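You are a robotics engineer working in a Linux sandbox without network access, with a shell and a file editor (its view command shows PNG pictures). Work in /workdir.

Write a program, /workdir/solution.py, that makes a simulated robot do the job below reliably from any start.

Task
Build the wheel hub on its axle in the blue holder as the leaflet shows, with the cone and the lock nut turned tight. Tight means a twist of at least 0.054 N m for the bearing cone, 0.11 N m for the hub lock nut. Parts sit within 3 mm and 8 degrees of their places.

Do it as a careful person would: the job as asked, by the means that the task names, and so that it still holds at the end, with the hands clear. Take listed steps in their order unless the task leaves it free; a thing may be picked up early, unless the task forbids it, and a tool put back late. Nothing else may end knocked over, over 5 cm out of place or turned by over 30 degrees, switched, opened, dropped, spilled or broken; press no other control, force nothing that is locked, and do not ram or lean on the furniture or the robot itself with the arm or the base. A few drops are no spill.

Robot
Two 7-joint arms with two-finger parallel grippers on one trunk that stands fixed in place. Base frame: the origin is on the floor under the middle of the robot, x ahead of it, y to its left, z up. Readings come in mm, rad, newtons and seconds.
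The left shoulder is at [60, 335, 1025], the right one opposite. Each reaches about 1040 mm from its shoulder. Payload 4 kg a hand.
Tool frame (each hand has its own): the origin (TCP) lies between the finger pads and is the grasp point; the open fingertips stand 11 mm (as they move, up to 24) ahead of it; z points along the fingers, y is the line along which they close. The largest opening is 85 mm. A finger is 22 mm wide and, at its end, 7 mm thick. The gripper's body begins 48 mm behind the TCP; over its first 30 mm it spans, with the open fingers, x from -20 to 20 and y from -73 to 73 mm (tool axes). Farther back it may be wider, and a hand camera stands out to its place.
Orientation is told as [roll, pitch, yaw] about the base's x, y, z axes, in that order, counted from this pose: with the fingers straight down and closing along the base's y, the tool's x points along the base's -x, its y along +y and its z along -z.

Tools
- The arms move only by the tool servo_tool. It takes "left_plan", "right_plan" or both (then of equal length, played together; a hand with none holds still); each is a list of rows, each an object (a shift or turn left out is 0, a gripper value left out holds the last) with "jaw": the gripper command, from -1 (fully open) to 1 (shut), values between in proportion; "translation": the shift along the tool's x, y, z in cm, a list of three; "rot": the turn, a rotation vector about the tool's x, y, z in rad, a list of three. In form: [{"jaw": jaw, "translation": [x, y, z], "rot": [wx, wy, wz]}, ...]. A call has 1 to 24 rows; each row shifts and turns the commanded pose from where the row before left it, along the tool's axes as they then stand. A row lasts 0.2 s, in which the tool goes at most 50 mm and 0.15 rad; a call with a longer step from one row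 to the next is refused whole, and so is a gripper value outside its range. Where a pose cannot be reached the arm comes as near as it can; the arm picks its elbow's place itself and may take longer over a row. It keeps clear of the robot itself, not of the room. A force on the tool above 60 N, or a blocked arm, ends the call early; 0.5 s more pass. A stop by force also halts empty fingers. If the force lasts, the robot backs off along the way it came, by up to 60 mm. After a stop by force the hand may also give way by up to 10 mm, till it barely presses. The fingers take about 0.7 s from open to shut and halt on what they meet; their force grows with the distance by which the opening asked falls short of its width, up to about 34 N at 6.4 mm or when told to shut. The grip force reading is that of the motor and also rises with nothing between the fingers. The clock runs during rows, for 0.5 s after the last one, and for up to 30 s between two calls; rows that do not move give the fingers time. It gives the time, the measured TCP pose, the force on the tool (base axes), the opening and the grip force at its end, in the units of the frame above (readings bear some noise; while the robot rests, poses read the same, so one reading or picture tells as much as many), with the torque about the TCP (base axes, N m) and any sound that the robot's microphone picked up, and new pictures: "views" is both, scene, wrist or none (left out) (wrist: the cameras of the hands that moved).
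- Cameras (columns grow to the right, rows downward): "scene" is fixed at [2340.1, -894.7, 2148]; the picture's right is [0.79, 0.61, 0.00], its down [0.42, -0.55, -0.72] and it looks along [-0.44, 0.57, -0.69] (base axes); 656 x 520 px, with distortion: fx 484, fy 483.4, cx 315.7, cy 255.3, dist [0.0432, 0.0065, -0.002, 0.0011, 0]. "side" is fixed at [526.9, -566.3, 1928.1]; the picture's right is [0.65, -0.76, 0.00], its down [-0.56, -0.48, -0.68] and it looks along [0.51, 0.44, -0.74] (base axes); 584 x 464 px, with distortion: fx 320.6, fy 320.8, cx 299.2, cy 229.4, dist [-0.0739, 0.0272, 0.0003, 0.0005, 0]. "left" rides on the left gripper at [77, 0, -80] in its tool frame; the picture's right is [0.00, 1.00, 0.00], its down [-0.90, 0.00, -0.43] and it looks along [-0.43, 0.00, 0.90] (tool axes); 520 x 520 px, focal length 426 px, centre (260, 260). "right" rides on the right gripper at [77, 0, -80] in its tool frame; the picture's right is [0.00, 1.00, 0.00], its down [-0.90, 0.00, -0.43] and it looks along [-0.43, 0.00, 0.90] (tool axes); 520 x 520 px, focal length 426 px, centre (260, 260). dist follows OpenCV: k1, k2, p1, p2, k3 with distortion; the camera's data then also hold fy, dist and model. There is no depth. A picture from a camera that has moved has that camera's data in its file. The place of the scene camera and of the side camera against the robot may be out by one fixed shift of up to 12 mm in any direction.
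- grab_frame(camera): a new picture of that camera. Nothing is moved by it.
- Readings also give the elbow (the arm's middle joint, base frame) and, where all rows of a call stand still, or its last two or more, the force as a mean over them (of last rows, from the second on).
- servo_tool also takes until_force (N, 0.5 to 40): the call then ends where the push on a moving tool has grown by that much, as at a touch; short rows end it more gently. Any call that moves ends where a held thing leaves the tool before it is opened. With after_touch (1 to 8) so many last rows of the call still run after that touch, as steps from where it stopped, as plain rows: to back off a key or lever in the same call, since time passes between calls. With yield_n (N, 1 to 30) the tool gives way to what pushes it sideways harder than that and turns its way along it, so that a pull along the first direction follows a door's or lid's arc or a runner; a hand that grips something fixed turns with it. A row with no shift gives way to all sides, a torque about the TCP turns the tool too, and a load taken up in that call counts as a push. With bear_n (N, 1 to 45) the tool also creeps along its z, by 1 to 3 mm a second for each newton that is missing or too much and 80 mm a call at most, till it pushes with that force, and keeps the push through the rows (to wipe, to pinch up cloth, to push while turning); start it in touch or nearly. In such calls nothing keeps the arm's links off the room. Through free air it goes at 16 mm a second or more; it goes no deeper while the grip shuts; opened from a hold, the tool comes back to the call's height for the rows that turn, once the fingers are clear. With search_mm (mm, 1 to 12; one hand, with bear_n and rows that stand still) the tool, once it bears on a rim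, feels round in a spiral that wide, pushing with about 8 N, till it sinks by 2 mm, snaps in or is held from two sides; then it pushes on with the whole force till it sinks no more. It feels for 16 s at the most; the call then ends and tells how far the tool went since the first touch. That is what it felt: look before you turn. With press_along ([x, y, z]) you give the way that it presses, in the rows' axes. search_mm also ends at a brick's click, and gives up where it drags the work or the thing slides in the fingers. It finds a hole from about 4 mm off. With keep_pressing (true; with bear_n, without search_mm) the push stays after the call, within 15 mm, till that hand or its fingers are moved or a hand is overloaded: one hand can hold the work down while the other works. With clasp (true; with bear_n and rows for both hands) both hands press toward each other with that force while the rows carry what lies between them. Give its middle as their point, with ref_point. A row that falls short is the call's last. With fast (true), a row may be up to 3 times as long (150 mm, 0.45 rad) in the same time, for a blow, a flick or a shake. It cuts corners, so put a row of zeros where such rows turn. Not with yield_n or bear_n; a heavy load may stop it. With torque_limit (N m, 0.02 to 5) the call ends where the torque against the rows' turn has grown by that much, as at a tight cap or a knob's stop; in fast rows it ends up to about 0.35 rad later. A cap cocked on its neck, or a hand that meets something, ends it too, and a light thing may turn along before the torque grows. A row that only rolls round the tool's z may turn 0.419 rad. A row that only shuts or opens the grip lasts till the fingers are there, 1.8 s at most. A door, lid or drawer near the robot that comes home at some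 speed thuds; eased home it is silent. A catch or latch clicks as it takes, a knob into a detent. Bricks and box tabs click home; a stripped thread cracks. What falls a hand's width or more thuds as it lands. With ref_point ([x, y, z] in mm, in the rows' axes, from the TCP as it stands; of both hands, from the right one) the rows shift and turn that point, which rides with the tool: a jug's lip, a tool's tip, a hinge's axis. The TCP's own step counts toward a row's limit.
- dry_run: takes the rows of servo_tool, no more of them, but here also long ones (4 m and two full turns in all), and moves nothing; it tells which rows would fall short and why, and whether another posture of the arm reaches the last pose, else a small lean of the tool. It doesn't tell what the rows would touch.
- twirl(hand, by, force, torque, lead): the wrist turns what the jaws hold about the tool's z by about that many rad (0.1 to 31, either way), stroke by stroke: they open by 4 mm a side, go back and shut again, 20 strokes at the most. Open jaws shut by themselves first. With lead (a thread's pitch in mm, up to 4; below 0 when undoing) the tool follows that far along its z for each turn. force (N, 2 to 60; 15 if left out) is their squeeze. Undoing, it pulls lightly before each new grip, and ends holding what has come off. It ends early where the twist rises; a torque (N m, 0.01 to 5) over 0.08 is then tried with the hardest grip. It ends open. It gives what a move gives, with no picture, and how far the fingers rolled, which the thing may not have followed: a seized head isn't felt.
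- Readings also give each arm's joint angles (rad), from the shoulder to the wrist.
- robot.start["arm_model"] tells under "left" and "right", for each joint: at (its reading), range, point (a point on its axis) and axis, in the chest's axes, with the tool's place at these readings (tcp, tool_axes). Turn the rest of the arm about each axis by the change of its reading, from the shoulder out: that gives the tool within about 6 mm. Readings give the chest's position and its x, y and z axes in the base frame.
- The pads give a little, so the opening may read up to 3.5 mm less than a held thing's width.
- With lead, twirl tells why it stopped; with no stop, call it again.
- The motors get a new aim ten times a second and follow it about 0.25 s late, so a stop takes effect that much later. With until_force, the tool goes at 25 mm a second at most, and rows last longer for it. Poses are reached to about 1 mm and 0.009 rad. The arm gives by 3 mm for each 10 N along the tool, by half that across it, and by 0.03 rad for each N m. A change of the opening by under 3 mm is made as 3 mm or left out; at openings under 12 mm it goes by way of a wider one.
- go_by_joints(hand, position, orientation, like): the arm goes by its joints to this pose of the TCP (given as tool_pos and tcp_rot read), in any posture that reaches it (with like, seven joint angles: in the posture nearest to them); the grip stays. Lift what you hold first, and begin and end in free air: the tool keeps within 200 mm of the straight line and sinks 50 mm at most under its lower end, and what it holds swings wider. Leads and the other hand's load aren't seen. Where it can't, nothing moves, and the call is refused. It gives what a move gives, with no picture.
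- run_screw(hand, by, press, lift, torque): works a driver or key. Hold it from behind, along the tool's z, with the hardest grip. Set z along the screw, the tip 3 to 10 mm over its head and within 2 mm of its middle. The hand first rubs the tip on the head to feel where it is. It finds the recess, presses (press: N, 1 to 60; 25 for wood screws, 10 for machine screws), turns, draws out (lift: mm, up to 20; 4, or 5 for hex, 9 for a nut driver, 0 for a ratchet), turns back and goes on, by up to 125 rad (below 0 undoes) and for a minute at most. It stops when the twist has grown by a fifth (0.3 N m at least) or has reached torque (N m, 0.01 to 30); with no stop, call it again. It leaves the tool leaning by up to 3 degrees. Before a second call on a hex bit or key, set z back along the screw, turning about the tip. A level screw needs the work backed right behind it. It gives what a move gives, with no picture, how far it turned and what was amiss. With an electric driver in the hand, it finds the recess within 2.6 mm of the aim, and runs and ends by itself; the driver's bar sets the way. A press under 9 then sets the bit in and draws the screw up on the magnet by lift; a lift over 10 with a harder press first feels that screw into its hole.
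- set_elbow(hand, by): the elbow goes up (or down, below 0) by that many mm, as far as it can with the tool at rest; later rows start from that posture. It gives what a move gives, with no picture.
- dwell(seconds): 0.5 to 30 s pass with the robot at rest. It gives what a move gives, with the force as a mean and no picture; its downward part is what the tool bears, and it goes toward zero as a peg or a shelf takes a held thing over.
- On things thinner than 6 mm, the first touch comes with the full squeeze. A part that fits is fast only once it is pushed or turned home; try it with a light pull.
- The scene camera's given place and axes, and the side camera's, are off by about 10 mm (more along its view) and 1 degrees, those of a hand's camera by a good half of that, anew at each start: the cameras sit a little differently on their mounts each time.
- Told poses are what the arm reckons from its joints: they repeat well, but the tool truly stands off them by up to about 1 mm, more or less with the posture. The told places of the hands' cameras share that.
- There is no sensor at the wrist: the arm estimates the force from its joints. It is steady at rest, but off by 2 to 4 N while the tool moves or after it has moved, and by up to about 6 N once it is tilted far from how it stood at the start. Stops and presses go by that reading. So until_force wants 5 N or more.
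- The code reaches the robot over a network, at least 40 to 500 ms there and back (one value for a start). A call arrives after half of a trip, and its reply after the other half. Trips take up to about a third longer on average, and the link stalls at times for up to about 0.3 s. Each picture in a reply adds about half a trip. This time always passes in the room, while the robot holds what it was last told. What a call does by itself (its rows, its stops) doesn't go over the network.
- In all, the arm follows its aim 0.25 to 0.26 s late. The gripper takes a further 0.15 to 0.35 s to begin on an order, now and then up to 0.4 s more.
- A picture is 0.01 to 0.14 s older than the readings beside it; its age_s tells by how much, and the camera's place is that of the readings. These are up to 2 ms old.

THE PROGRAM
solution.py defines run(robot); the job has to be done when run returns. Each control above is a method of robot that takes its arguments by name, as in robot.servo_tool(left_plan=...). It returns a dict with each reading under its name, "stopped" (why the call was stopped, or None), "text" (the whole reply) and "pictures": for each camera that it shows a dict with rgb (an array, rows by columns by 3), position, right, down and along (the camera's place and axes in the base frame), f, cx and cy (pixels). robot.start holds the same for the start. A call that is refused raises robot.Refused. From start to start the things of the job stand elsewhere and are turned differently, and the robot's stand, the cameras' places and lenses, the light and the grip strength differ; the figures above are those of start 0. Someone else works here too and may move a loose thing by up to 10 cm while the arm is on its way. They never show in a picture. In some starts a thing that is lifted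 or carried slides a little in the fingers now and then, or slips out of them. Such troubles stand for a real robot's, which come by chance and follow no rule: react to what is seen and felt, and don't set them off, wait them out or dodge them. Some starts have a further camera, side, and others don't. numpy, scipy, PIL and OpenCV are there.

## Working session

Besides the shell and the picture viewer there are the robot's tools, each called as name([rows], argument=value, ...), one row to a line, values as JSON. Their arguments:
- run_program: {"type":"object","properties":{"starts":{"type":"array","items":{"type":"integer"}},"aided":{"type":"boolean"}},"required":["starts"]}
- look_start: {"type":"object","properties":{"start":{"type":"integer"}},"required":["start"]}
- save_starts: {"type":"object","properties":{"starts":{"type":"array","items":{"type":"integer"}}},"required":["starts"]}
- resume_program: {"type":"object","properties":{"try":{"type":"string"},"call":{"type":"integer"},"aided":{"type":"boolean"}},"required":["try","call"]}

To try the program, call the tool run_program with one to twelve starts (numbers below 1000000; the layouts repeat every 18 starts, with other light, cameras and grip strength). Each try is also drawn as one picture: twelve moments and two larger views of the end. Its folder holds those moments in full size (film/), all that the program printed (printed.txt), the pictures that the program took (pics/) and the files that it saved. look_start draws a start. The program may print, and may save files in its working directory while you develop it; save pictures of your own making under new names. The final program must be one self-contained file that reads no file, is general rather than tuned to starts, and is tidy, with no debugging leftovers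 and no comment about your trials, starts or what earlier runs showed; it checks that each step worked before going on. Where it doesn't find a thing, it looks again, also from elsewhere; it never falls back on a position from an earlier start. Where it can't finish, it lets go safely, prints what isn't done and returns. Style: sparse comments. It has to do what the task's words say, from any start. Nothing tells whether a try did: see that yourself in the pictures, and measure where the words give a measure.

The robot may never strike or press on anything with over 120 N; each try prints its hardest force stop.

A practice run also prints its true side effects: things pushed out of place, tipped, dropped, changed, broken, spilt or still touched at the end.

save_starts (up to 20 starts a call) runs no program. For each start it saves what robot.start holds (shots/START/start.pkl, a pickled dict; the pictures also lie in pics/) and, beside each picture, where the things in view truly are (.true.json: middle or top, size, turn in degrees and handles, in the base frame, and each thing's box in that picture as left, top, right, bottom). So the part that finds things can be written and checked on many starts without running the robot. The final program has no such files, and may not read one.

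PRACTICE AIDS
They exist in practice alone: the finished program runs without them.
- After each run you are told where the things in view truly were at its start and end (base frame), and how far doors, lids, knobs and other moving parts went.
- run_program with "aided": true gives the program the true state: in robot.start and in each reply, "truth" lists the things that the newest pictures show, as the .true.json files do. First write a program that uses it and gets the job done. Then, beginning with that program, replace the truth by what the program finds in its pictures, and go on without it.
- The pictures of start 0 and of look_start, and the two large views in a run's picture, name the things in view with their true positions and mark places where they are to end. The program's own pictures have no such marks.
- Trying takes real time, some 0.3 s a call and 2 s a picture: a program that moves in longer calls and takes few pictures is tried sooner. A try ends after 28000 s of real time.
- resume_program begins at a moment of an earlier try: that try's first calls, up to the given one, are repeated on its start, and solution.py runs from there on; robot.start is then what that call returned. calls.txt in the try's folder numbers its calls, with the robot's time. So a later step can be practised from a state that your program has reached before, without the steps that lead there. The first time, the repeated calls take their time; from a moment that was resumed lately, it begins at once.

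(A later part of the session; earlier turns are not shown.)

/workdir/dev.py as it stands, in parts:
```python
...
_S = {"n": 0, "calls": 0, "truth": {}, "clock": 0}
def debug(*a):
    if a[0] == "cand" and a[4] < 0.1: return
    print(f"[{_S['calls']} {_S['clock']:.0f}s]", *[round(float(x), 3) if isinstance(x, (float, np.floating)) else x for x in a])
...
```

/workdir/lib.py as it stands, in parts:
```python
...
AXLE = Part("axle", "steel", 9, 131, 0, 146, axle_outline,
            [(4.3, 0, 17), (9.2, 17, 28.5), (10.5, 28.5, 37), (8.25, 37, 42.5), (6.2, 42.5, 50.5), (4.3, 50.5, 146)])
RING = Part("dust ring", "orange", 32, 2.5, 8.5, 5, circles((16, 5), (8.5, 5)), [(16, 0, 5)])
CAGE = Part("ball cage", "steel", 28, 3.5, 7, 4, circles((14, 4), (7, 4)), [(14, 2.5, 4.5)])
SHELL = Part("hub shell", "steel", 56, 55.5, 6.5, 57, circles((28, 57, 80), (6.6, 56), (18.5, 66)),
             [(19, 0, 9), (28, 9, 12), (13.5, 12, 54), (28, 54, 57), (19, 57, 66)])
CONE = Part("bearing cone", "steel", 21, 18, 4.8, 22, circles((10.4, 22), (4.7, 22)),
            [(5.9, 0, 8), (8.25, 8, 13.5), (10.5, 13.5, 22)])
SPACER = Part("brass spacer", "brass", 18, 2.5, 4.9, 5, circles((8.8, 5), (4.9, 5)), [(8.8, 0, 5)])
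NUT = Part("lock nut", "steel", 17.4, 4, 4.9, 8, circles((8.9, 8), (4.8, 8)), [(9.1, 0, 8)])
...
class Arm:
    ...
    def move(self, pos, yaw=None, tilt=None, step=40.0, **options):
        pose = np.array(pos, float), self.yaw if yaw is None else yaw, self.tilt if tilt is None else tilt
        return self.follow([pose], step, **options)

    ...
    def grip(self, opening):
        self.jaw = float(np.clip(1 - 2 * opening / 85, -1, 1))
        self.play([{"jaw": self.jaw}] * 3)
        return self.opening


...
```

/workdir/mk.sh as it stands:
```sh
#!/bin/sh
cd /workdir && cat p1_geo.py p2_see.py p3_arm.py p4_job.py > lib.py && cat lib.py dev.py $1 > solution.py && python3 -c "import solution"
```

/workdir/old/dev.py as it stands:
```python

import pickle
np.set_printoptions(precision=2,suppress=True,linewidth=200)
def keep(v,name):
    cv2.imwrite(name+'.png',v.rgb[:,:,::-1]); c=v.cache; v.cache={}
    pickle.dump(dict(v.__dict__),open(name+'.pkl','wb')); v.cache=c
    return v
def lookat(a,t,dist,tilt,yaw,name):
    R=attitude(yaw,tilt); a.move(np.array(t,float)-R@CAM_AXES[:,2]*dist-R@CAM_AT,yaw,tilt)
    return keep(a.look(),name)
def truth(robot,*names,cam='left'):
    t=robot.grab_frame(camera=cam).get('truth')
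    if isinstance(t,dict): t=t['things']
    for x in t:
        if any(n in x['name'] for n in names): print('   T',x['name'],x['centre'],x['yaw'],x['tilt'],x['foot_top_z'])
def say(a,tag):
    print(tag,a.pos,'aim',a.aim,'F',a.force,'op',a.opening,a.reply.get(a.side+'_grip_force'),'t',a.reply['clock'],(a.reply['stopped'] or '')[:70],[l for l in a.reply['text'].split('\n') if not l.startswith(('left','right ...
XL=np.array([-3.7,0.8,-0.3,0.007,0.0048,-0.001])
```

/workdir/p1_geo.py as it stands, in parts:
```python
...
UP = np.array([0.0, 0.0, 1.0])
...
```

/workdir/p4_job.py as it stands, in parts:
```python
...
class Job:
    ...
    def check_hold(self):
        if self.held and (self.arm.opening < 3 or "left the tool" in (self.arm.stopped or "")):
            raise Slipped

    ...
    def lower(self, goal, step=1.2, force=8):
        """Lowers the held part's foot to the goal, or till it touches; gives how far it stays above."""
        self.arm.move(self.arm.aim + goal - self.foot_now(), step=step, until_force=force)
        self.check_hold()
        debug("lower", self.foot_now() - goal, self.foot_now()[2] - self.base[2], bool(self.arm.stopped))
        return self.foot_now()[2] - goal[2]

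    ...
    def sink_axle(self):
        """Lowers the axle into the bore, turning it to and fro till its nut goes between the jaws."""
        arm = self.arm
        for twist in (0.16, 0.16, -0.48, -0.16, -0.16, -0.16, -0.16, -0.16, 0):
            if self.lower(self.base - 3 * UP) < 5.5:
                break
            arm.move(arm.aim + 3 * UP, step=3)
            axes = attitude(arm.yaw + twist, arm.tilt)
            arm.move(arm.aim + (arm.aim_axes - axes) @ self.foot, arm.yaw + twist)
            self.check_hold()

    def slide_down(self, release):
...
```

```bash
cd /workdir && cat x_drop.py; grep -B6 -A12 "SLIP" runs/024_start114/printed.txt | grep -v cand | cut -c1-200 | head -40; grep -B6 -A6 "left the tool" runs/023_start5/printed.txt | cut -c1-200 | head -30; ls runs/027_start5 | head -20
```

```text
NAMES = {AXLE: "hub axle", NUT: "hub lock nut"}
def build(self):
    self.map_bench(); self.base = self.holder + 27 * UP
    rng = np.random.default_rng(int(abs(self.camera.mount[0]) * 1e6))
    for part in (CONE, SHELL, NUT, SPACER, CAGE, RING, CAGE, RING, AXLE):
        try:
            self.fetch(part, {0.0: 0, 0.25: 15, LEAN: 30} if part is AXLE else {LEAN: 0, 0.65: 4, 0.25: 5, 0.0: 10})
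        except Slipped:
            debug("REAL SLIP")
        except Unfinished:
            continue
        a = self.arm
        shift = np.r_[rng.normal(0, 5, 2), rng.choice([0, 0, 15, 50])]
        a.move(a.aim + shift, a.yaw, a.tilt + (rng.normal(0, 0.25) if part in (CONE, SHELL) else rng.normal(0, 0.08)))
        at = self.foot_now(); self.held = None; a.grip(85); self.robot.dwell(seconds=2)
        a.move(a.aim + 40 * UP)
        at[2] = self.bench + 10
        self.look(at + 330 * UP, outward(at), LEAN)
        t = [x for x in _S["now"] if x["name"] == NAMES.get(part, part.name)]
        t = [x for x in t if not any(apart(np.array(x["centre"]), p) < 8 for p in self.loose[part])]
        if not t:
            debug("GONE", part.name); continue
        x = min(t, key=lambda x: apart(np.array(x["centre"]), at)); c = np.array(x["centre"])
        if c[2] < 700: debug("FLOOR", part.name); continue
        self.fixed.append((*c[:2], max(part.radius, part.height / 2), x["foot_top_z"][1]))
        yaw = outward(c); d = 170 + 0.7 * max(part.height, 2 * part.radius)
        for back, side in ((40, 50), (40, -50), (-45, 0)):
            self.look(c + d * UP + turn(yaw * UP) @ [back, side, 0], yaw, LEAN)
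        debug("DROP", part.name, "|", c, x["tilt"], x["foot_top_z"], apart(c, at))
    self.overview(); debug("OVER")
Job.build = build
[177 356s] close dust ring [ 642.06 -111.2   766.13] [ 641.76 -110.9   767.73]
[177 356s] grip 0.856 -0.39 0.47
[184 370s] down [-0.95 -0.16  0.24] None
[186 375s] STOP servo_tool stopped in row 9 (left hand): the held thing left the tool; the commanded pose is now the measured one
[186 375s] SHORT [ 0.14 -0.6  -1.57] 0.0 0.001 [ 0.43  0.95 -0.26  1.23 -0.01  0.56  0.52]
[186 375s] SLIP dust ring [ 641.96 -111.    802.03] [ -22.96 -192.1    25.3 ] 0.0
[192 388s]    T dust ring [606.0, -91.0, 758.0] -84.0 22 [748.0, 769.0]
[198 399s] stock {'dust ring': [[607.0, -91.0, 755.0]], 'bearing cone': [[573.0, 147.0, 749.0]], 'brass spacer': [[625.0, -157.0, 767.0]], 'lock nut': [[670.0, -176.0, 767.0]]}
[203 410s] close dust ring [607.01 -90.59 754.63] [607.26 -90.34 749.73]
[203 410s] grip 30.886 -0.0 0.0
[115 242s] tip [  0.85  -0.7  145.65] 0.57
[115 242s] seen ball cage [0.02 0.14 3.3 ] 0.542
[120 252s] cand hub shell [566.2  130.72 749.99] 0.547 0.533 2
[120 252s] close hub shell [566.05 131.37 750.84] [566.2  130.72 749.89]
[120 252s] grip 1.302 0.65 0.47
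[127 266s] down [0.27 0.42 0.52] None
[129 271s] STOP servo_tool stopped in row 7 (left hand): the held thing left the tool; the commanded pose is now the measured one
[129 271s] SHORT [-0.08  0.12 -0.81] 0.004 0.005 [ 0.94  0.66  0.55  1.87  0.03  0.35 -0.84]
[129 271s] END 228.22
Traceback (most recent call last):
calls.txt
film
film.png
joints.npy
pics
printed.txt
solution.py
v004.pkl
v006.pkl
v008.pkl
v011.pkl
v013.pkl
v015.pkl
v017.pkl
v020.pkl
v022.pkl
v025.pkl
v027.pkl
v030.pkl
v032.pkl
```

```bash
cd /workdir && python3 - <<'E'
s=open('p4_job.py').read()
old="""            arm.move(arm.aim + (arm.aim_axes - axes) @ self.foot, arm.yaw + twist)
            self.check_hold()
"""
new="""            arm.move(arm.aim + (arm.aim_axes - axes) @ self.foot, arm.yaw + twist, torque_limit=0.1)
            self.check_hold()
            debug("twist", arm.stopped)
            if arm.stopped:
                self.lower(self.base - 3 * UP)
                break
"""
assert old in s
s=s.replace(old,new)
open('p4_job.py','w').write(s)
E
cat > x_drop.py <<'E'

# test hook: lets some parts fall once after the lift
_lift = Job.lift
ODDS = {AXLE: 0.4, SHELL: 0.5, CONE: 0.6, RING: 0.35, CAGE: 0.35, SPACER: 0.5, NUT: 0.5}
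def lift(self, item):
    _lift(self, item)
    rng = _S.setdefault("rng", np.random.default_rng(int(abs(self.camera.mount[0]) * 1e6)))
    key = (item.part.name, len(self.todo))
    if key in _S: return
    _S[key] = 1
    if rng.random() > ODDS[item.part]: return
    a = self.arm
    a.move(a.aim + np.r_[rng.normal(0, 4, 2), 0], a.yaw, a.tilt + rng.normal(0, 0.22 if item.part in (CONE, SHELL) else 0.08))
    debug("TESTDROP", item.part.name)
    a.grip(85); self.robot.dwell(seconds=1.5); a.opening = 0
    raise Slipped
Job.lift = lift
E
./mk.sh x_drop.py
```

```text
(no output)
```

run_program(starts=[0,2,4,6,9,15], aided=true)

```text
start 0: the program ran to its end; ended at 422 s after 219 calls; force stops 0; side effects: none; picture: runs/028_start0/film.png
truly, at the start (base frame, mm): hub axle middle [568.0, 239.0, 833.0], turned -70.0 degrees; dust ring middle [590.0, -45.0, 770.0], turned -99.0 degrees; ball cage middle [639.0, -52.0, 771.0], turned -99.0 degrees; hub shell middle [781.0, 88.0, 783.0], turned 153.0 degrees; ball cage middle [632.0, -102.0, 771.0], turned -99.0 degrees; dust ring middle [582.0, -94.0, 770.0], turned -99.0 degrees; brass spacer middle [575.0, -144.0, 770.0], turned -99.0 degrees; bearing cone middle [711.0, -57.0, 771.0], turned -50.0 degrees; hub lock nut middle [624.0, -151.0, 772.0], turned -99.0 degrees; axle block middle [568.0, 239.0, 764.0], turned -70.0 degrees; hub parts board middle [632.0, -102.0, 762.0], turned -99.0 degrees
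truly, at the end (base frame, mm): hub axle middle [567.0, 238.0, 833.0], turned -67.0 degrees; dust ring middle [590.0, -45.0, 770.0], turned -99.0 degrees; ball cage middle [639.0, -52.0, 771.0], turned -99.0 degrees; hub shell middle [781.0, 88.0, 783.0], turned 153.0 degrees; ball cage middle [632.0, -102.0, 771.0], turned -99.0 degrees; dust ring middle [582.0, -94.0, 770.0], turned -99.0 degrees; brass spacer middle [575.0, -144.0, 770.0], turned -99.0 degrees; bearing cone middle [711.0, -57.0, 771.0], turned -50.0 degrees; hub lock nut middle [624.0, -151.0, 772.0], turned -99.0 degrees; hub parts board middle [632.0, -102.0, 762.0], turned -99.0 degrees; hand brush middle [750.0, -350.0, 789.0], turned 5.0 degrees; axle block middle [567.0, 239.0, 764.0], turned -70.0 degrees
63  0.36 -0.7 ] None
[110 202s] missed 0.0
[119 214s] lies axle 1.105 [717.12 -56.5  819.94] [0.15 0.02 0.99]
[119 214s] close axle [717.12 -56.5  819.94] True
[119 214s] grip 62.464 0.924 0.47 [0.15 0.02 0.99] [-3.  -0.  11.7]
[124 228s] down [-0.19  0.12 -0.69] None
[125 230s] missed 0.0
[134 242s] lies axle 1.175 [707.31 -60.16 820.09] [-0.1  -0.07  0.99]
[134 242s] close axle [711.51 -57.06 822.06] True
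[134 242s] grip 55.369 -1.178 0.9 [0. 0. 1.] [-4.   0.  11.7]
[138 257s] down [-0.   -0.44  0.13] None
[139 259s] missed 0.0
[148 273s] lies axle 1.188 [712.4  -59.8  820.19] [ 0.02 -0.06  1.  ]
[148 273s] close axle [711.35 -57.25 822.06] True
[148 273s] grip 56.876 -0.262 0.25 [0. 0. 1.] [-1.6 -0.  11.7]
[152 284s] down [ 0.18  0.08 -0.2 ] None
[153 285s] missed 0.0
[162 298s] lies axle 1.142 [714.73 -60.06 820.92] [ 0.08 -0.07  0.99]
[162 298s] close axle [711.48 -57.16 822.06] True
[162 298s] grip 74.933 0.262 0.25 [0. 0. 1.] [-1.6 -0.  11.7]
[169 312s] down [ 0.11  0.09 -0.4 ] None
[170 314s] missed 0.0
[179 327s] lies axle 1.114 [715.59 -59.85 820.03] [ 0.11 -0.06  0.99]
[179 327s] close axle [711.09 -57.3  822.06] True
[179 327s] grip 80.341 -1.178 0.9 [0. 0. 1.] [-4.   0.  11.7]
[183 339s] down [ 0.02 -0.7   0.33] None
[184 340s] missed 0.0
[194 358s] lies axle 1.126 [706.46 -64.73 819.04] [-0.15 -0.19  0.97]
[194 358s] close axle [706.46 -64.73 819.04] True
[194 358s] grip 69.478 -2.219 -0.5 [-0.15 -0.19  0.97] [ 3.19 -0.   11.7 ]
[197 373s] SHORT [-7.27 20.39 25.04] 1.747 0.598 [ 0.59  1.23  1.18  0.03 -1.13  1.77  0.47]
[204 385s] lies axle 1.112 [703.44 -61.61 819.1 ] [-0.22 -0.11  0.97]
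[204 385s] close axle [703.44 -61.61 819.1 ] True
[204 385s] grip 60.956 -2.129 -0.5 [-0.22 -0.11  0.97] [ 3.19 -0.   11.7 ]
[207 397s] SHORT [-5.78 12.08 24.82] 1.566 0.589 [ 0.59  1.23  1.71  0.02 -1.68  1.8   0.55]
[214 409s] lies axle 1.129 [703.25 -59.82 819.58] [-0.22 -0.06  0.97]
[214 409s] close axle [703.25 -59.82 819.58] True
[214 409s] grip 68.136 -2.608 -0.25 [-0.22 -0.06  0.97] [ 1.6  0.  11.7]
[218 421s] SHORT [ 1.36  1.74 21.96] 1.851 0.416 [ 0.58  1.24  1.7   0.1  -1.77  1.77  0.8 ]
Stopped: the axle could not be found or picked up. Not done: axle, dust ring, ball cage, hub shell, ball cage, dust ring, bearing cone, brass spacer, lock nut.
[219 422s] SHORT [  -1.9     1.5  -101.76] 0.001 0.003 [ 0.55  1.23  1.71  0.04 -1.79  1.78  0.77]
[219 422s] END 405.59 [ 0.03  0.3  -0.91  0.02 -1.77  0.57 -1.09] [1.3  1.33 2.   1.69 0.2  1.8  1.49] 642

start 2: the program ran to its end; ended at 904 s after 471 calls; force stops 0; side effects: none; picture: runs/028_start2/film.png
truly, at the start (base frame, mm): hub axle middle [598.0, 262.0, 833.0], turned -124.0 degrees; dust ring middle [633.0, -34.0, 770.0], turned -88.0 degrees; ball cage middle [683.0, -33.0, 771.0], turned -88.0 degrees; hub shell middle [769.0, 193.0, 783.0], turned 165.0 degrees; ball cage middle [684.0, -83.0, 771.0], turned -88.0 degrees; dust ring middle [634.0, -84.0, 770.0], turned -88.0 degrees; brass spacer middle [636.0, -134.0, 770.0], turned -88.0 degrees; bearing cone middle [681.0, 254.0, 761.0], turned 157.0 degrees; hub lock nut middle [686.0, -133.0, 772.0], turned -88.0 degrees; axle block middle [598.0, 262.0, 764.0], turned -124.0 degrees; hand brush middle [750.0, -300.0, 789.0], turned 5.0 degrees; hub parts board middle [684.0, -83.0, 762.0], turned -88.0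 degrees
truly, at the end (base frame, mm): hub axle middle [567.0, 147.0, 759.0], turned -120.0 degrees; dust ring middle [633.0, -34.0, 770.0], turned -88.0 degrees; ball cage middle [683.0, -33.0, 771.0], turned -88.0 degrees; hub shell middle [769.0, 193.0, 783.0], turned 165.0 degrees; ball cage middle [684.0, -83.0, 771.0], turned -88.0 degrees; dust ring middle [634.0, -84.0, 770.0], turned -88.0 degrees; brass spacer middle [636.0, -134.0, 770.0], turned -88.0 degrees; bearing cone middle [681.0, 254.0, 761.0], turned 157.0 degrees; hub lock nut middle [686.0, -133.0, 772.0], turned -88.0 degrees; axle block middle [597.0, 259.0, 764.0], turned -124.0 degrees; leaflet middle [720.0, 607.0, 883.0], turned -72.0 degrees
14s] close axle [681.83 255.25 822.94] True
[326 614s] grip 1.571 -0.785 0 [0. 0. 1.] [ 0.   0.  11.7]
[330 628s] down [0.07 0.25 0.86] None
[331 629s] missed 0.0
[341 645s] lies axle 0.926 [683.48 259.59 820.99] [0.06 0.1  0.99]
[341 645s] close axle [680.58 255.69 822.94] True
[341 645s] grip 1.571 0.785 0 [0. 0. 1.] [ 0.   0.  11.7]
[348 660s] down [-0.08  0.31 -0.04] None
[349 662s] missed 0.0
[353 670s] SHORT [-3.01  4.75 -1.65] -0.049 -0.021 [ 0.45  1.22  1.08  0.04 -0.59  1.97 -1.63]
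[358 675s] lies axle 0.979 [682.49 261.12 820.85] [0.04 0.14 0.99]
[358 675s] close axle [681.94 256.62 822.94] True
[358 675s] grip 3.142 1.571 0 [0. 0. 1.] [ 0.   0.  11.7]
[363 688s] down [ 0.36 -0.82  0.56] None
[364 689s] missed 0.0
[373 702s] lies axle 0.97 [687.28 245.84 819.5 ] [ 0.14 -0.23  0.96]
[373 702s] close axle [687.28 245.84 819.5 ] True
[373 702s] grip 8.607 2.256 0.25 [ 0.14 -0.23  0.96] [-1.6  0.  11.7]
[378 716s] down [-0.21 -0.09  0.19] None
[379 717s] missed 0.0
[389 733s] lies axle 0.935 [684.82 264.49 820.18] [0.1  0.2  0.98]
[389 733s] close axle [684.82 264.49 820.18] True
[389 733s] grip 17.571 -2.166 0.25 [0.1  0.2  0.98] [-1.6 -0.  11.7]
[396 750s] down [-0.25 -0.32 -0.27] None
[397 752s] missed 0.0
[407 769s] lies axle 0.935 [683.53 263.39 820.43] [0.05 0.18 0.98]
[407 769s] close axle [683.53 263.39 820.43] True
[407 769s] grip 32.297 -1.449 0.25 [0.05 0.18 0.98] [-1.6 -0.  11.7]
[415 788s] down [-0.3  -0.42 -0.1 ] None
[416 790s] missed 0.0
[425 805s] lies axle 0.964 [673.24 249.67 820.12] [-0.18 -0.14  0.98]
[425 805s] close axle [673.24 249.67 820.12] True
[425 805s] grip 26.441 -2.479 -0.25 [-0.18 -0.14  0.98] [ 1.6  0.  11.7]
[434 831s] down [-0.29  0.04 -0.51] None
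[435 833s] missed 0.0
[446 854s] lies axle 0.977 [677.41 245.55 819.88] [-0.09 -0.22  0.97]
[446 854s] close axle [677.41 245.55 819.88] True
[446 854s] grip 30.261 1.468 0.25 [-0.09 -0.22  0.97] [-1.6 -0.  11.7]
[450 866s] down [ 0.04 -0.02  0.48] None
[451 868s] missed 0.0
[460 880s] lies axle 0.959 [683.44 254.64 821.07] [ 0.06 -0.01  1.  ]
[460 880s] close axle [681.04 255.14 822.94] True
[460 880s] grip 25.0 0.0 0 [0. 0. 1.] [ 0.   0.  11.7]
[467 897s] down [ 0.06 -0.14  0.56] None
[468 898s] missed 0.0
Stopped: the axle could not be found or picked up. Not done: axle, dust ring, ball cage, hub shell, ball cage, dust ring, bearing cone, brass spacer, lock nut.
[471 904s] END 805.935 [-1.05  0.33 -0.85  0.04 -0.72 -1.96 -2.16] [1.12 1.22 1.33 2.41 0.26 2.06 2.36] 642

start 4: the program ran to its end; ended at 1296 s after 429 calls; force stops 0; side effects: none; picture: runs/028_start4/film.png
truly, at the start (base frame, mm): hub axle middle [646.0, 279.0, 833.0], turned -125.0 degrees; dust ring middle [589.0, -28.0, 770.0], turned -78.0 degrees; ball cage middle [638.0, -18.0, 771.0], turned -78.0 degrees; hub shell middle [560.0, 166.0, 783.0], turned -10.0 degrees; ball cage middle [648.0, -67.0, 771.0], turned -78.0 degrees; dust ring middle [599.0, -77.0, 770.0], turned -78.0 degrees; brass spacer middle [610.0, -126.0, 770.0], turned -78.0 degrees; bearing cone middle [591.0, 82.0, 761.0], turned -148.0 degrees; hub lock nut middle [658.0, -116.0, 772.0], turned -78.0 degrees; axle block middle [646.0, 279.0, 764.0], turned -125.0 degrees; hub parts board middle [648.0, -67.0, 762.0], turned -78.0 degrees
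truly, at the end (base frame, mm): hub axle middle [666.0, 130.0, 850.0], turned -155.0 degrees; dust ring middle [665.0, 130.0, 883.0], turned -45.0 degrees; ball cage middle [665.0, 130.0, 876.0], turned -106.0 degrees; hub shell middle [665.0, 130.0, 850.0], turned 15.0 degrees; ball cage middle [666.0, 130.0, 823.0], turned -104.0 degrees; dust ring middle [666.0, 130.0, 816.0], turned -15.0 degrees; brass spacer middle [666.0, 130.0, 897.0], turned -64.0 degrees; bearing cone middle [666.0, 130.0, 883.0], turned -10.0 degrees; hub lock nut middle [666.0, 130.0, 903.0], turned -65.0 degrees; axle block middle [646.0, 279.0, 764.0], turned -125.0 degrees; hub parts board middle [649.0, -67.0, 762.0], turned -78.0 degrees
18 False
[360 946s]    T brass spacer [665.0, 130.0, 897.0] -63.0 0 [894.0, 899.0]
[362 949s] change 0.944
[362 949s] tip [  0.55   0.   143.9 ] 0.639
[362 949s] seen brass spacer [ 0.02 -0.15 -1.  ] 0.547
[369 964s] lies lock nut 2.036 [ 658.42 -116.2   771.86] [0.03 0.1  0.99]
[369 964s] close lock nut [ 658.57 -115.9   771.38] True
[369 964s] grip 0.41 -0.205 0.47 [0. 0. 1.] [-3.   -0.   18.61]
[376 979s] down [ 0.62  0.47 -0.12] None
[380 988s]    T hub lock nut [628.0, 144.0, 948.0] -49.0 0 [944.0, 952.0]
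[380 988s]    T hub parts board [649.0, -67.0, 762.0] -78.0 0 [750.0, 774.0]
[380 988s] hold lock nut 0.468 -0.08 [ 0.13  0.49 -0.45] 16.6
[383 996s] lower [-0.23 -0.24 -0.37] 135.633 False
[384 999s] lower [-0.17 -0.35  2.23] 127.733 False
[389 1008s]    T ball cage [665.0, 130.0, 876.0] -101.0 0 [873.0, 880.0]
[389 1008s]    T hub shell [665.0, 130.0, 850.0] 20.0 0 [816.0, 883.0]
[389 1008s]    T ball cage [666.0, 130.0, 823.0] -100.0 0 [820.0, 827.0]
[389 1008s]    T dust ring [666.0, 130.0, 816.0] -10.0 0 [814.0, 819.0]
[389 1008s]    T brass spacer [666.0, 130.0, 897.0] -63.0 0 [894.0, 899.0]
[389 1008s]    T bearing cone [666.0, 130.0, 883.0] -9.0 0 [872.0, 894.0]
[389 1008s]    T hub lock nut [666.0, 130.0, 909.0] -49.0 0 [905.0, 913.0]
[391 1012s] change 0.663
[391 1012s] tip [  1.05  -0.5  145.3 ] 0.566
[391 1012s] seen lock nut [0.03 0.14 0.1 ] 0.39
[398 1057s] twirl [-0.64  0.34 -0.58] -0.006 25.9 None 6.283
[400 1091s] twirl [-1.24 -0.26 -0.98] -0.009 25.9 None 6.283
[406 1132s] twirl [-0.04  0.74 -1.58] -0.01 26.3 None 6.283
[409 1168s] twirl [-1.44  0.64 -1.08] -0.005 26.3 None 6.283
[411 1202s] twirl [-0.94  0.34 -1.38] -0.003 26.3 None 6.283
[417 1242s] twirl [-1.54  0.64 -0.48] -2.59 26.6 it turns too hard, or the strokes slip, at about 0.15 N m 5.411
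[419 1266s] twirl [-0.24  0.54  0.22] 0.871 29.2 the twist at the wrist rose to the torque asked for 0.541
[422 1281s] twirl [ 0.16  0.24 -0.68] 0.735 26.3 the twist at the wrist rose to the torque asked for 0.052
[426 1289s]    T dust ring [665.0, 130.0, 883.0] -45.0 2 [880.0, 886.0]
[426 1289s]    T hub shell [665.0, 130.0, 850.0] 15.0 1 [816.0, 883.0]
[426 1289s]    T hub lock nut [666.0, 130.0, 903.0] -65.0 0 [899.0, 907.0]
[428 1292s] tip [  0.85   0.   144.7 ] 0.594
[428 1292s] seen lock nut [ 0.37 -0.35 -0.5 ] 0.393
The hub is built, with the cone and the lock nut tight.
[429 1296s] END 1650.271 [-0.65  0.33 -0.83  0.08 -0.08  0.25 -1.27] [1.05 1.42 0.46 2.12 0.43 1.72 1.66] 642

start 6: the program ran to its end; ended at 1256 s after 467 calls; force stops 0; side effects: none; picture: runs/028_start6/film.png
truly, at the start (base frame, mm): hub axle middle [572.0, 273.0, 833.0], turned -75.0 degrees; dust ring middle [660.0, -66.0, 770.0], turned -112.0 degrees; ball cage middle [706.0, -84.0, 771.0], turned -112.0 degrees; hub shell middle [724.0, 241.0, 783.0], turned -16.0 degrees; ball cage middle [688.0, -131.0, 771.0], turned -112.0 degrees; dust ring middle [642.0, -112.0, 770.0], turned -112.0 degrees; brass spacer middle [623.0, -159.0, 770.0], turned -112.0 degrees; bearing cone middle [573.0, 146.0, 761.0], turned -121.0 degrees; hub lock nut middle [670.0, -177.0, 772.0], turned -112.0 degrees; axle block middle [572.0, 273.0, 764.0], turned -75.0 degrees; hub parts board middle [688.0, -131.0, 762.0], turned -112.0 degrees
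truly, at the end (base frame, mm): hub axle middle [665.0, 80.0, 850.0], turned -95.0 degrees; dust ring middle [665.0, 79.0, 883.0], turned -105.0 degrees; ball cage middle [665.0, 79.0, 876.0], turned -101.0 degrees; hub shell middle [664.0, 79.0, 850.0], turned -13.0 degrees; ball cage middle [665.0, 80.0, 823.0], turned -103.0 degrees; dust ring middle [665.0, 80.0, 816.0], turned -102.0 degrees; brass spacer middle [665.0, 80.0, 897.0], turned -102.0 degrees; bearing cone middle [665.0, 80.0, 883.0], turned -106.0 degrees; hub lock nut middle [665.0, 80.0, 903.0], turned -121.0 degrees; axle block middle [572.0, 273.0, 764.0], turned -75.0 degrees; hub parts board middle [687.0, -132.0, 762.0], turned -111.0 degrees

[394 929s]    T dust ring [665.0, 80.0, 883.0] -100.0 2 [880.0, 886.0]
[394 929s]    T brass spacer [665.0, 80.0, 897.0] -97.0 0 [894.0, 899.0]
[396 932s] change 0.927
[396 932s] tip [  1.    -0.35 143.85] 0.655
[396 932s] seen brass spacer [ 0.58 -0.36 -1.9 ] 0.548
[403 944s] lies lock nut 2.01 [ 669.16 -178.54  772.36] [-0.    0.04 -1.  ]
[403 944s] close lock nut [ 669.31 -178.69  771.73] True
[403 944s] grip 0.654 0.327 0.47 [0. 0. 1.] [-3.   -0.   18.61]
[410 957s] down [ 0.04  0.39 -0.78] None
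[414 966s]    T hub lock nut [628.0, 95.0, 944.0] -113.0 0 [940.0, 948.0]
[414 966s] hold lock nut 0.507 0.0 [-0.06 -0.15  1.55] 16.9
[420 978s] lower [ 0.14 -0.01 -0.66] 135.336 False
[421 980s] lower [0.1  0.05 4.25] 129.748 False
[426 989s]    T hub axle [664.0, 80.0, 850.0] -94.0 0 [777.0, 923.0]
[426 989s]    T dust ring [664.0, 80.0, 883.0] -100.0 2 [880.0, 886.0]
[426 989s]    T ball cage [664.0, 79.0, 876.0] -95.0 1 [872.0, 880.0]
[426 989s]    T hub shell [664.0, 79.0, 850.0] -6.0 1 [816.0, 883.0]
[426 989s]    T ball cage [664.0, 80.0, 823.0] -96.0 1 [819.0, 827.0]
[426 989s]    T dust ring [665.0, 80.0, 816.0] -91.0 0 [814.0, 819.0]
[426 989s]    T brass spacer [664.0, 80.0, 897.0] -98.0 0 [894.0, 899.0]
[426 989s]    T bearing cone [664.0, 80.0, 883.0] -105.0 0 [872.0, 894.0]
[426 989s]    T hub lock nut [664.0, 80.0, 909.0] -113.0 0 [905.0, 913.0]
[428 992s] change 0.818
[428 992s] tip [  0.7   -0.5  144.25] 0.609
[428 992s] seen lock nut [ 0.22 -0.01 -3.1 ] 0.401
[436 1036s] twirl [ 0.86  0.54 -1.44] -0.008 25.9 None 6.283
[440 1073s] twirl [ 0.56  1.24 -1.34] -0.003 25.9 None 6.283
[444 1110s] twirl [-0.04  1.14 -1.24] -0.001 25.9 None 6.283
[450 1148s] twirl [ 0.36 -0.46 -0.84] -0.001 26.3 None 6.283
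[456 1187s] twirl [-1.04  0.24 -0.44] -0.013 26.3 None 6.283
[458 1220s] twirl [ 0.26  1.94 -0.84] -2.509 26.3 the twist at the wrist rose to the torque asked for 5.533
[460 1244s] twirl [ 0.36 -0.26 -0.54] -0.16 29.2 the twist at the wrist rose to the torque asked for 0.628
[464 1250s]    T dust ring [665.0, 79.0, 883.0] -105.0 2 [880.0, 886.0]
[464 1250s]    T ball cage [665.0, 79.0, 876.0] -101.0 1 [872.0, 880.0]
[464 1250s]    T hub lock nut [665.0, 80.0, 903.0] -121.0 0 [899.0, 907.0]
[466 1253s] tip [  1.35  -0.15 144.7 ] 0.614
[466 1253s] seen lock nut [-0.46 -0.    0.25] 0.452
The hub is built, with the cone and the lock nut tight.
[467 1256s] END 1623.836 [-0.36  0.32 -0.56  0.49 -0.37  0.19 -1.16] [1.18 1.27 0.56 2.13 0.22 1.56 1.32] 643

start 9: the program ran to its end; ended at 785 s after 350 calls; force stops 0; side effects: none; picture: runs/028_start9/film.png
truly, at the start (base frame, mm): hub axle middle [587.0, 189.0, 833.0], turned -70.0 degrees; dust ring middle [721.0, -53.0, 770.0], turned -106.0 degrees; ball cage middle [769.0, -66.0, 771.0], turned -106.0 degrees; hub shell middle [558.0, 79.0, 783.0], turned 18.0 degrees; ball cage middle [755.0, -114.0, 771.0], turned -106.0 degrees; dust ring middle [707.0, -101.0, 770.0], turned -106.0 degrees; brass spacer middle [693.0, -149.0, 770.0], turned -106.0 degrees; bearing cone middle [577.0, -31.0, 761.0], turned -155.0 degrees; hub lock nut middle [741.0, -163.0, 772.0], turned -106.0 degrees; axle block middle [587.0, 189.0, 764.0], turned -70.0 degrees
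truly, at the end (base frame, mm): hub axle middle [566.0, 52.0, 758.0], turned -56.0 degrees; dust ring middle [721.0, -53.0, 770.0], turned -106.0 degrees; ball cage middle [769.0, -66.0, 771.0], turned -106.0 degrees; hub shell middle [552.0, 80.0, 783.0], turned 15.0 degrees; ball cage middle [755.0, -114.0, 771.0], turned -106.0 degrees; dust ring middle [707.0, -101.0, 770.0], turned -106.0 degrees; brass spacer middle [693.0, -149.0, 770.0], turned -106.0 degrees; bearing cone middle [577.0, -31.0, 761.0], turned -155.0 degrees; hub lock nut middle [741.0, -163.0, 772.0], turned -106.0 degrees; hub parts board middle [755.0, -114.0, 762.0], turned -106.0 degrees; axle block middle [587.0, 194.0, 764.0], turned -70.0 degrees
[-0.09 -0.27  0.96]
[217 462s] close axle [574.   -42.68 818.64] True
[217 462s] grip 22.029 -1.525 -0.25 [-0.09 -0.27  0.96] [ 1.6 -0.  11.7]
[225 486s] down [-0.3   0.01  0.19] None
[226 488s] missed 0.0
[231 504s] SHORT [-0.64  5.52 -1.66] -0.157 -0.034 [ 0.92  1.23  0.12  0.04  0.35  1.91 -1.59]
[236 510s] lies axle 1.015 [582.35 -43.89 818.26] [ 0.09 -0.29  0.95]
[236 510s] close axle [582.35 -43.89 818.26] True
[236 510s] grip 50.765 -0.495 0 [ 0.09 -0.29  0.95] [ 0.   0.  11.7]
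[243 529s] down [ 0.08  0.23 -0.05] None
[244 531s] missed 0.0
[249 545s] SHORT [ 0.23  3.09 -2.78] -0.064 -0.016 [ 0.94  1.22  0.1   0.06  0.38  1.89 -1.59]
[254 550s] lies axle 1.012 [581.94 -44.03 818.19] [ 0.1  -0.29  0.95]
[254 550s] close axle [581.94 -44.03 818.19] True
[254 550s] grip 63.516 2.127 0.25 [ 0.1  -0.29  0.95] [-1.6 -0.  11.7]
[261 568s] down [-0.42 -0.31  0.75] None
[262 569s] missed 0.0
[271 586s] lies axle 0.925 [580.06 -29.21 820.48] [0.07 0.04 1.  ]
[271 586s] close axle [577.51 -31.26 822.36] True
[271 586s] grip 2.094 1.047 0 [0. 0. 1.] [ 0.   0.  11.7]
[276 603s] down [-0.21  0.06  0.34] None
[277 605s] missed 0.0
[284 623s] SHORT [-6.35  3.45  0.22] 0.002 0.007 [ 0.27  1.24 -0.95  0.06  0.44  1.94  1.63]
[287 626s] lies axle 0.978 [574.65 -19.73 818.86] [-0.09  0.25  0.96]
[287 626s] close axle [574.65 -19.73 818.86] True
[287 626s] grip 37.117 2.524 -0.25 [-0.09  0.25  0.96] [ 1.6 -0.  11.7]
[293 651s] down [-0.03  0.09 -1.05] None
[294 652s] missed 0.0
[304 675s] lies axle 0.986 [578.91 -33.78 820.49] [ 0.04 -0.08  1.  ]
[304 675s] close axle [577.36 -30.58 822.36] True
[304 675s] grip 4.712 -2.356 0 [0. 0. 1.] [ 0.   0.  11.7]
[309 693s] down [0.54 0.28 0.74] None
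[310 695s] missed 0.0
[320 714s] lies axle 1.022 [580.64 -42.4  818.95] [ 0.06 -0.26  0.96]
[320 714s] close axle [580.64 -42.4  818.95] True
[320 714s] grip 70.989 -1.095 -0.25 [ 0.06 -0.26  0.96] [ 1.6  0.  11.7]
[328 738s] down [ 0.   -0.07 -0.8 ] None
[329 739s] missed 0.0
[338 754s] lies axle 0.952 [580.33 -22.03 819.49] [0.06 0.22 0.97]
[338 754s] close axle [580.33 -22.03 819.49] True
[338 754s] grip 37.728 1.644 -0.25 [0.06 0.22 0.97] [ 1.6  0.  11.7]
[346 777s] down [-0.24 -0.83 -0.33] None
[347 779s] missed 0.0
Stopped: the axle could not be found or picked up. Not done: axle, dust ring, ball cage, hub shell, ball cage, dust ring, bearing cone, brass spacer, lock nut.
[350 785s] END 681.302 [-0.27  0.31 -1.07  0.04 -0.74 -0.54 -2.34] [1.67 1.6  1.33 2.2  0.81 1.94 1.98] 644

start 15: the program ran to its end; ended at 1637 s after 639 calls; force stops 0; side effects: none; picture: runs/028_start15/film.png
truly, at the start (base frame, mm): hub axle middle [313.0, 515.0, 833.0], turned -47.0 degrees; dust ring middle [521.0, 319.0, 770.0], turned -44.0 degrees; ball cage middle [555.0, 355.0, 771.0], turned -44.0 degrees; hub shell middle [174.0, 562.0, 783.0], turned -6.0 degrees; ball cage middle [591.0, 320.0, 771.0], turned -44.0 degrees; dust ring middle [556.0, 284.0, 770.0], turned -44.0 degrees; brass spacer middle [592.0, 249.0, 770.0], turned -44.0 degrees; bearing cone middle [685.0, 487.0, 761.0], turned 64.0 degrees; hub lock nut middle [627.0, 285.0, 772.0], turned -44.0 degrees; axle block middle [313.0, 515.0, 764.0], turned -47.0 degrees; hub parts board middle [591.0, 320.0, 762.0], turned -44.0 degrees
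truly, at the end (base frame, mm): hub axle middle [449.0, 491.0, 850.0], turned -49.0 degrees; dust ring middle [449.0, 491.0, 883.0], turned 72.0 degrees; hub shell middle [449.0, 490.0, 850.0], turned 72.0 degrees; brass spacer middle [449.0, 491.0, 897.0], turned -110.0 degrees; bearing cone middle [449.0, 491.0, 883.0], turned 65.0 degrees; hub lock nut middle [449.0, 491.0, 903.0], turned -54.0 degrees; axle block middle [315.0, 515.0, 764.0], turned -46.0 degrees; hub parts board middle [588.0, 325.0, 762.0], turned -43.0 degrees
ip 40.686 0.0 0 [0. 0. 1.] [ 0.   0.  21.8]
[547 1280s] down [ 0.23  0.25 -0.18] None
[552 1290s]    T brass spacer [423.0, 460.0, 945.0] -103.0 180 [943.0, 948.0]
[552 1290s] hold brass spacer 0.766 0.0 [0.76 0.46 2.25] 18.0
[558 1300s] lower [-0.11  0.93  1.05] 137.051 False
[559 1304s] lower [-0.32  0.34 -0.05] 119.95 False
[564 1312s]    T brass spacer [448.0, 491.0, 897.0] -110.0 180 [894.0, 899.0]
[566 1314s] change 0.831
[566 1314s] tip [  0.65  -0.55 142.  ] 0.623
[566 1314s] seen brass spacer [ 0.32  0.28 -2.15] 0.526
[573 1326s] lies lock nut 1.958 [627.13 292.65 774.4 ] [-0.09  0.1   0.99]
[573 1326s] close lock nut [626.98 293.   773.48] True
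[573 1326s] grip 1.795 0.897 0.47 [0. 0. 1.] [-3.    0.   18.61]
[579 1339s] down [-0.47  0.82 -0.53] None
[583 1348s]    T hub lock nut [423.0, 460.0, 948.0] -39.0 1 [943.0, 952.0]
[583 1348s]    T hub parts board [588.0, 325.0, 762.0] -43.0 0 [750.0, 774.0]
[583 1348s] hold lock nut 0.469 0.0 [-0.95 -1.61  1.8 ] 16.8
[589 1359s] lower [ 0.05  0.49 -0.2 ] 135.8 False
[590 1362s] lower [-0.12 -0.49  4.39] 129.892 True
[595 1369s]    T dust ring [449.0, 491.0, 883.0] 76.0 1 [880.0, 886.0]
[595 1369s]    T ball cage [449.0, 490.0, 876.0] -55.0 0 [873.0, 880.0]
[595 1369s]    T hub shell [449.0, 490.0, 850.0] 75.0 0 [817.0, 883.0]
[595 1369s]    T ball cage [449.0, 491.0, 823.0] 74.0 0 [820.0, 827.0]
[595 1369s]    T brass spacer [449.0, 491.0, 897.0] -110.0 180 [894.0, 899.0]
[595 1369s]    T hub lock nut [449.0, 491.0, 909.0] -39.0 0 [905.0, 913.0]
[597 1372s] change 0.639
[597 1372s] tip [  0.5   -0.15 143.8 ] 0.489
[597 1372s] seen lock nut [ 0.01 -0.5  -2.3 ] 0.376
[605 1409s] twirl [ 0.28 -0.71 -1.69] -3.133 29.2 None 6.283
[607 1443s] twirl [ 1.08 -0.91 -0.99] -3.139 29.2 None 6.283
[609 1477s] twirl [ 0.28  0.89 -1.59] -3.14 29.2 None 6.283
[615 1515s] twirl [ 0.28 -0.41 -1.79] -3.131 29.2 None 6.283
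[621 1554s] twirl [ 0.78 -0.01 -0.79] -3.135 29.2 None 6.283
[624 1597s] twirl [-0.52 -0.21 -1.59] -2.695 30.0 the twist at the wrist rose to the torque asked for 5.829
[630 1616s] twirl [0.08 0.29 0.21] -2.898 26.0 the twist at the wrist rose to the torque asked for 0.035
[636 1632s]    T hub lock nut [449.0, 491.0, 903.0] -54.0 0 [899.0, 907.0]
[638 1635s] tip [  0.     0.1  144.25] 0.523
[638 1635s] seen lock nut [-0.15 -0.65 -0.45] 0.406
The hub is built, with the cone and the lock nut tight.
[639 1637s] END 1972.706 [-2.59 -1.81 -2.1   0.04 -1.23 -0.94 -2.6 ] [2.46 1.57 2.12 2.53 1.41 2.05 2.71] 643
```

```bash
cd /workdir && cat > sm.sh <<'E'
#!/bin/sh
# compact log from each drop/slip to the next seen
awk '/TESTDROP|SLIP/{f=1} f&&!/cand|close |twirl|stock|tip |change|down /{print} /seen /{f=0}' $1/printed.txt | sed 's/  */ /g' | cut -c1-${3:-130} | head -${2:-60}
E
chmod +x sm.sh; for s in 0 2 9; do echo "== $s"; ./sm.sh runs/028_start$s 14; done; for s in 4 6; do echo "== $s"; ./sm.sh runs/028_start$s 70; done
```

```text
== 0
[39 69s] SLIP axle [567.43 238.68 794.36] [-97. 158.97 18.3 ] 0.0
[44 77s] T hub axle [567.0, 238.0, 833.0] -67.0 0 [760.0, 906.0]
[44 77s] T axle block [567.0, 239.0, 764.0] -70.0 0 [750.0, 777.0]
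[50 86s] search axle 1.046 [713.88 -54.19 820.34] [0.07 0.07 1. ]
[57 103s] lies axle 1.17 [714.09 -56.09 820.19] [0.06 0.04 1. ]
[57 103s] grip 15.0 0.0 0.25 [0. 0. 1.] [-1.6 0. 11.7]
[65 119s] missed 0.0
[74 132s] lies axle 1.126 [714.66 -60.83 820.06] [ 0.1 -0.08 0.99]
[74 132s] grip 31.571 -0.785 0.47 [0. 0. 1.] [-3. 0. 11.7]
[79 144s] missed 0.0
[88 158s] lies axle 1.159 [708.71 -62.66 820.05] [-0.07 -0.13 0.99]
[88 158s] grip 36.464 0.975 0.47 [-0.07 -0.13 0.99] [-3. -0. 11.7]
[93 170s] missed 0.0
[102 184s] lies axle 1.125 [713.62 -58.89 820.22] [ 0.06 -0.03 1. ]
== 2
[41 68s] TESTDROP axle
[43 72s] SLIP axle [585.66 268.08 795.44] [-78.53 137.2 18.5 ] 0
[48 81s] T hub axle [626.0, 415.0, 759.0] 61.0 93 [741.0, 776.0]
[48 81s] T axle block [597.0, 259.0, 764.0] -124.0 0 [750.0, 777.0]
[54 90s] search axle 1.081 [624.43 417.52 770.2 ] [ 0.77 -0.59 0.23]
[62 111s] lies axle 1.276 [626.5 415.64 757.6 ] [ 0.79 -0.61 -0.05]
[62 111s] grip 387.901 -0.798 0.25 [ 0.79 -0.61 -0.05] [ 7. -0. 20.7]
[66 123s] missed 24.0
[76 137s] lies axle 1.286 [626.42 415.48 758.2 ] [ 0.79 -0.61 -0.07]
[76 137s] grip 408.453 -0.801 0.25 [ 0.79 -0.61 -0.07] [ 7. -0. 19.7]
[82 151s] missed 24.0
[86 158s] SHORT [ 0.37 -0.04 -4.13] 0.001 -0.002 [-0.32 0.71 -0.23 1.32 -0.03 0.95 0.83]
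[92 165s] lies axle 1.3 [626.49 415.47 757.98] [ 0.79 -0.61 -0.08]
[92 165s] grip 447.72 -0.798 0.25 [ 0.79 -0.61 -0.08] [ 7. 0. 20.7]
== 9
[39 75s] TESTDROP axle
[41 80s] SLIP axle [579.98 183.58 794.68] [-85.28 103.52 18.32] 0
[46 90s] T hub axle [647.0, 104.0, 764.0] 90.0 90 [750.0, 779.0]
[46 90s] T axle block [587.0, 194.0, 764.0] -70.0 0 [750.0, 777.0]
[52 100s] search axle 1.051 [677.36 331.24 824.85] [ 0.02 0.11 -0.99]
[59 123s] lies axle 0.901 [677.01 361.09 764.87] [-0.1 0.99 -0.12]
[59 123s] grip 458.939 1.634 -0.5 [-0.1 0.99 -0.12] [ 3.19 0. 11.7 ]
[67 143s] missed 23.2
[73 156s] T leaflet [769.0, 529.0, 883.0] -82.0 0 [750.0, 1015.0]
[77 162s] lies axle 0.619 [699.81 364.12 841.46] [-0.02 -0.09 1. ]
[87 182s] search axle 1.279 [676.93 89.01 827.35] [ 0.37 -0.19 0.91]
[94 197s] lies axle 1.231 [648.78 103.96 762.59] [ 1. -0. -0.04]
[94 197s] grip 113.319 0.373 0 [ 1. -0. -0.04] [-9.6 -0. 19.7]
[105 223s] T hub axle [626.0, 77.0, 886.0] 148.0 2 [812.0, 959.0]
== 4
[72 155s] TESTDROP dust ring
[74 160s] SLIP dust ring [600.74 -81.15 802.36] [ -64.4 -211.24 25.99] 0
[80 174s] T dust ring [619.0, -99.0, 762.0] -58.0 0 [760.0, 765.0]
[86 187s] search dust ring 2.286 [618.43 -99.03 761.35] [-0.06 0.19 0.98]
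[93 206s] lies dust ring 2.325 [618.87 -99.46 762.07] [0. 0.05 1. ]
[93 206s] grip 85.866 -0.785 0 [0. 0. 1.] [ 0. 0. 21.]
[101 226s] T dust ring [628.0, 142.0, 947.0] -4.0 0 [945.0, 950.0]
[101 226s] hold dust ring 0.637 -0.12 [ 0.68 -1.13 -0.02] 30.7
[107 239s] lower [ 0.21 -0.09 -0.8 ] 135.198 False
[108 242s] lower [ 0.23 -0.04 0.3 ] 99.798 False
[109 246s] lower [-0.71 0.25 0.2 ] 85.198 False
[115 257s] T dust ring [665.0, 130.0, 816.0] -4.0 0 [814.0, 819.0]
[117 260s] seen dust ring [ 0.02 -0.15 0.25] 0.726
[316 848s] TESTDROP brass spacer
[318 853s] SLIP brass spacer [ 611.46 -126.99 802.73] [ -53.69 -257.08 26.35] 0
[324 868s] T brass spacer [609.0, -126.0, 770.0] -84.0 0 [768.0, 773.0]
[330 880s] search brass spacer 2.203 [ 609.12 -125.49 770.79] [ 0.23 -0.28 -0.93]
[337 896s] lies brass spacer 2.267 [ 609.66 -125.57 770.04] [-0.04 0.12 0.99]
[337 896s] grip 0.0 0.0 0.47 [0. 0. 1.] [-3. -0. 18.6]
[348 920s] T brass spacer [628.0, 142.0, 946.0] -63.0 0 [943.0, 948.0]
[348 920s] hold brass spacer 0.773 0.0 [-0.13 -0.85 -0.4 ] 17.0
[354 933s] lower [0.11 0.09 0.31] 136.306 False
[355 937s] lower [ 0.46 -0.44 1.82] 121.818 False
[360 946s] T brass spacer [665.0, 130.0, 897.0] -63.0 0 [894.0, 899.0]
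[362 949s] seen brass spacer [ 0.02 -0.15 -1. ] 0.547
== 6
[152 316s] TESTDROP hub shell
[154 321s] SLIP hub shell [752.48 167.35 784.92] [88.53 88.07 8.19] 0
[159 330s] T hub shell [752.0, 167.0, 783.0] 11.0 0 [750.0, 816.0]
[165 341s] search hub shell 1.753 [751.97 165.87 784.78] [-0.01 0.01 1. ]
[172 362s] lies hub shell 1.592 [751.57 165.96 784.21] [ 0.01 -0.01 1. ]
[172 362s] grip 0.0 0.0 0.47 [0. 0. 1.] [-3. -0. 7.89]
[184 388s] T hub shell [631.0, 95.0, 977.0] 1.0 1 [944.0, 1011.0]
[184 388s] hold hub shell 0.354 -0.04 [-0.13 -0.32 0.15] 55.1
[190 403s] lower [-0.24 0.67 -0.29] 131.705 False
[191 408s] lower [ 0.13 -0.75 -0.09] 51.605 False
[192 412s] lower [ 0.05 -0.32 2.31] 39.515 False
[198 421s] T hub shell [665.0, 79.0, 850.0] 1.0 0 [817.0, 883.0]
[198 421s] T ball cage [665.0, 80.0, 823.0] -89.0 0 [820.0, 827.0]
[200 424s] seen hub shell [ 0.74 -0.71 -0.05] 0.52
[350 839s] TESTDROP brass spacer
[352 844s] SLIP brass spacer [ 624.01 -157.63 802.63] [ -39.93 -236.92 25.9 ] 0
[364 868s] search brass spacer 2.191 [ 623.36 -161.08 768.65] [0.4 0.41 0.82]
[371 883s] lies brass spacer 2.274 [ 622.82 -159.99 770.68] [-0.03 -0.01 -1. ]
[371 883s] grip 0.0 0.0 0.47 [0. 0. 1.] [-3. -0. 18.6]
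[382 906s] T brass spacer [629.0, 95.0, 947.0] -98.0 1 [944.0, 949.0]
[382 906s] T hub lock nut [669.0, -178.0, 772.0] -111.0 0 [768.0, 776.0]
[382 906s] T hub parts board [687.0, -132.0, 762.0] -111.0 0 [750.0, 774.0]
[382 906s] hold brass spacer 0.78 0.0 [-0.25 -0.98 0.6 ] 17.3
[388 917s] lower [-0.09 0.17 0.1 ] 136.101 False
[389 920s] lower [-0.05 -0.24 3.41] 123.407 False
[394 929s] T dust ring [665.0, 80.0, 883.0] -100.0 2 [880.0, 886.0]
[394 929s] T brass spacer [665.0, 80.0, 897.0] -97.0 0 [894.0, 899.0]
[396 932s] seen brass spacer [ 0.58 -0.36 -1.9 ] 0.548
```

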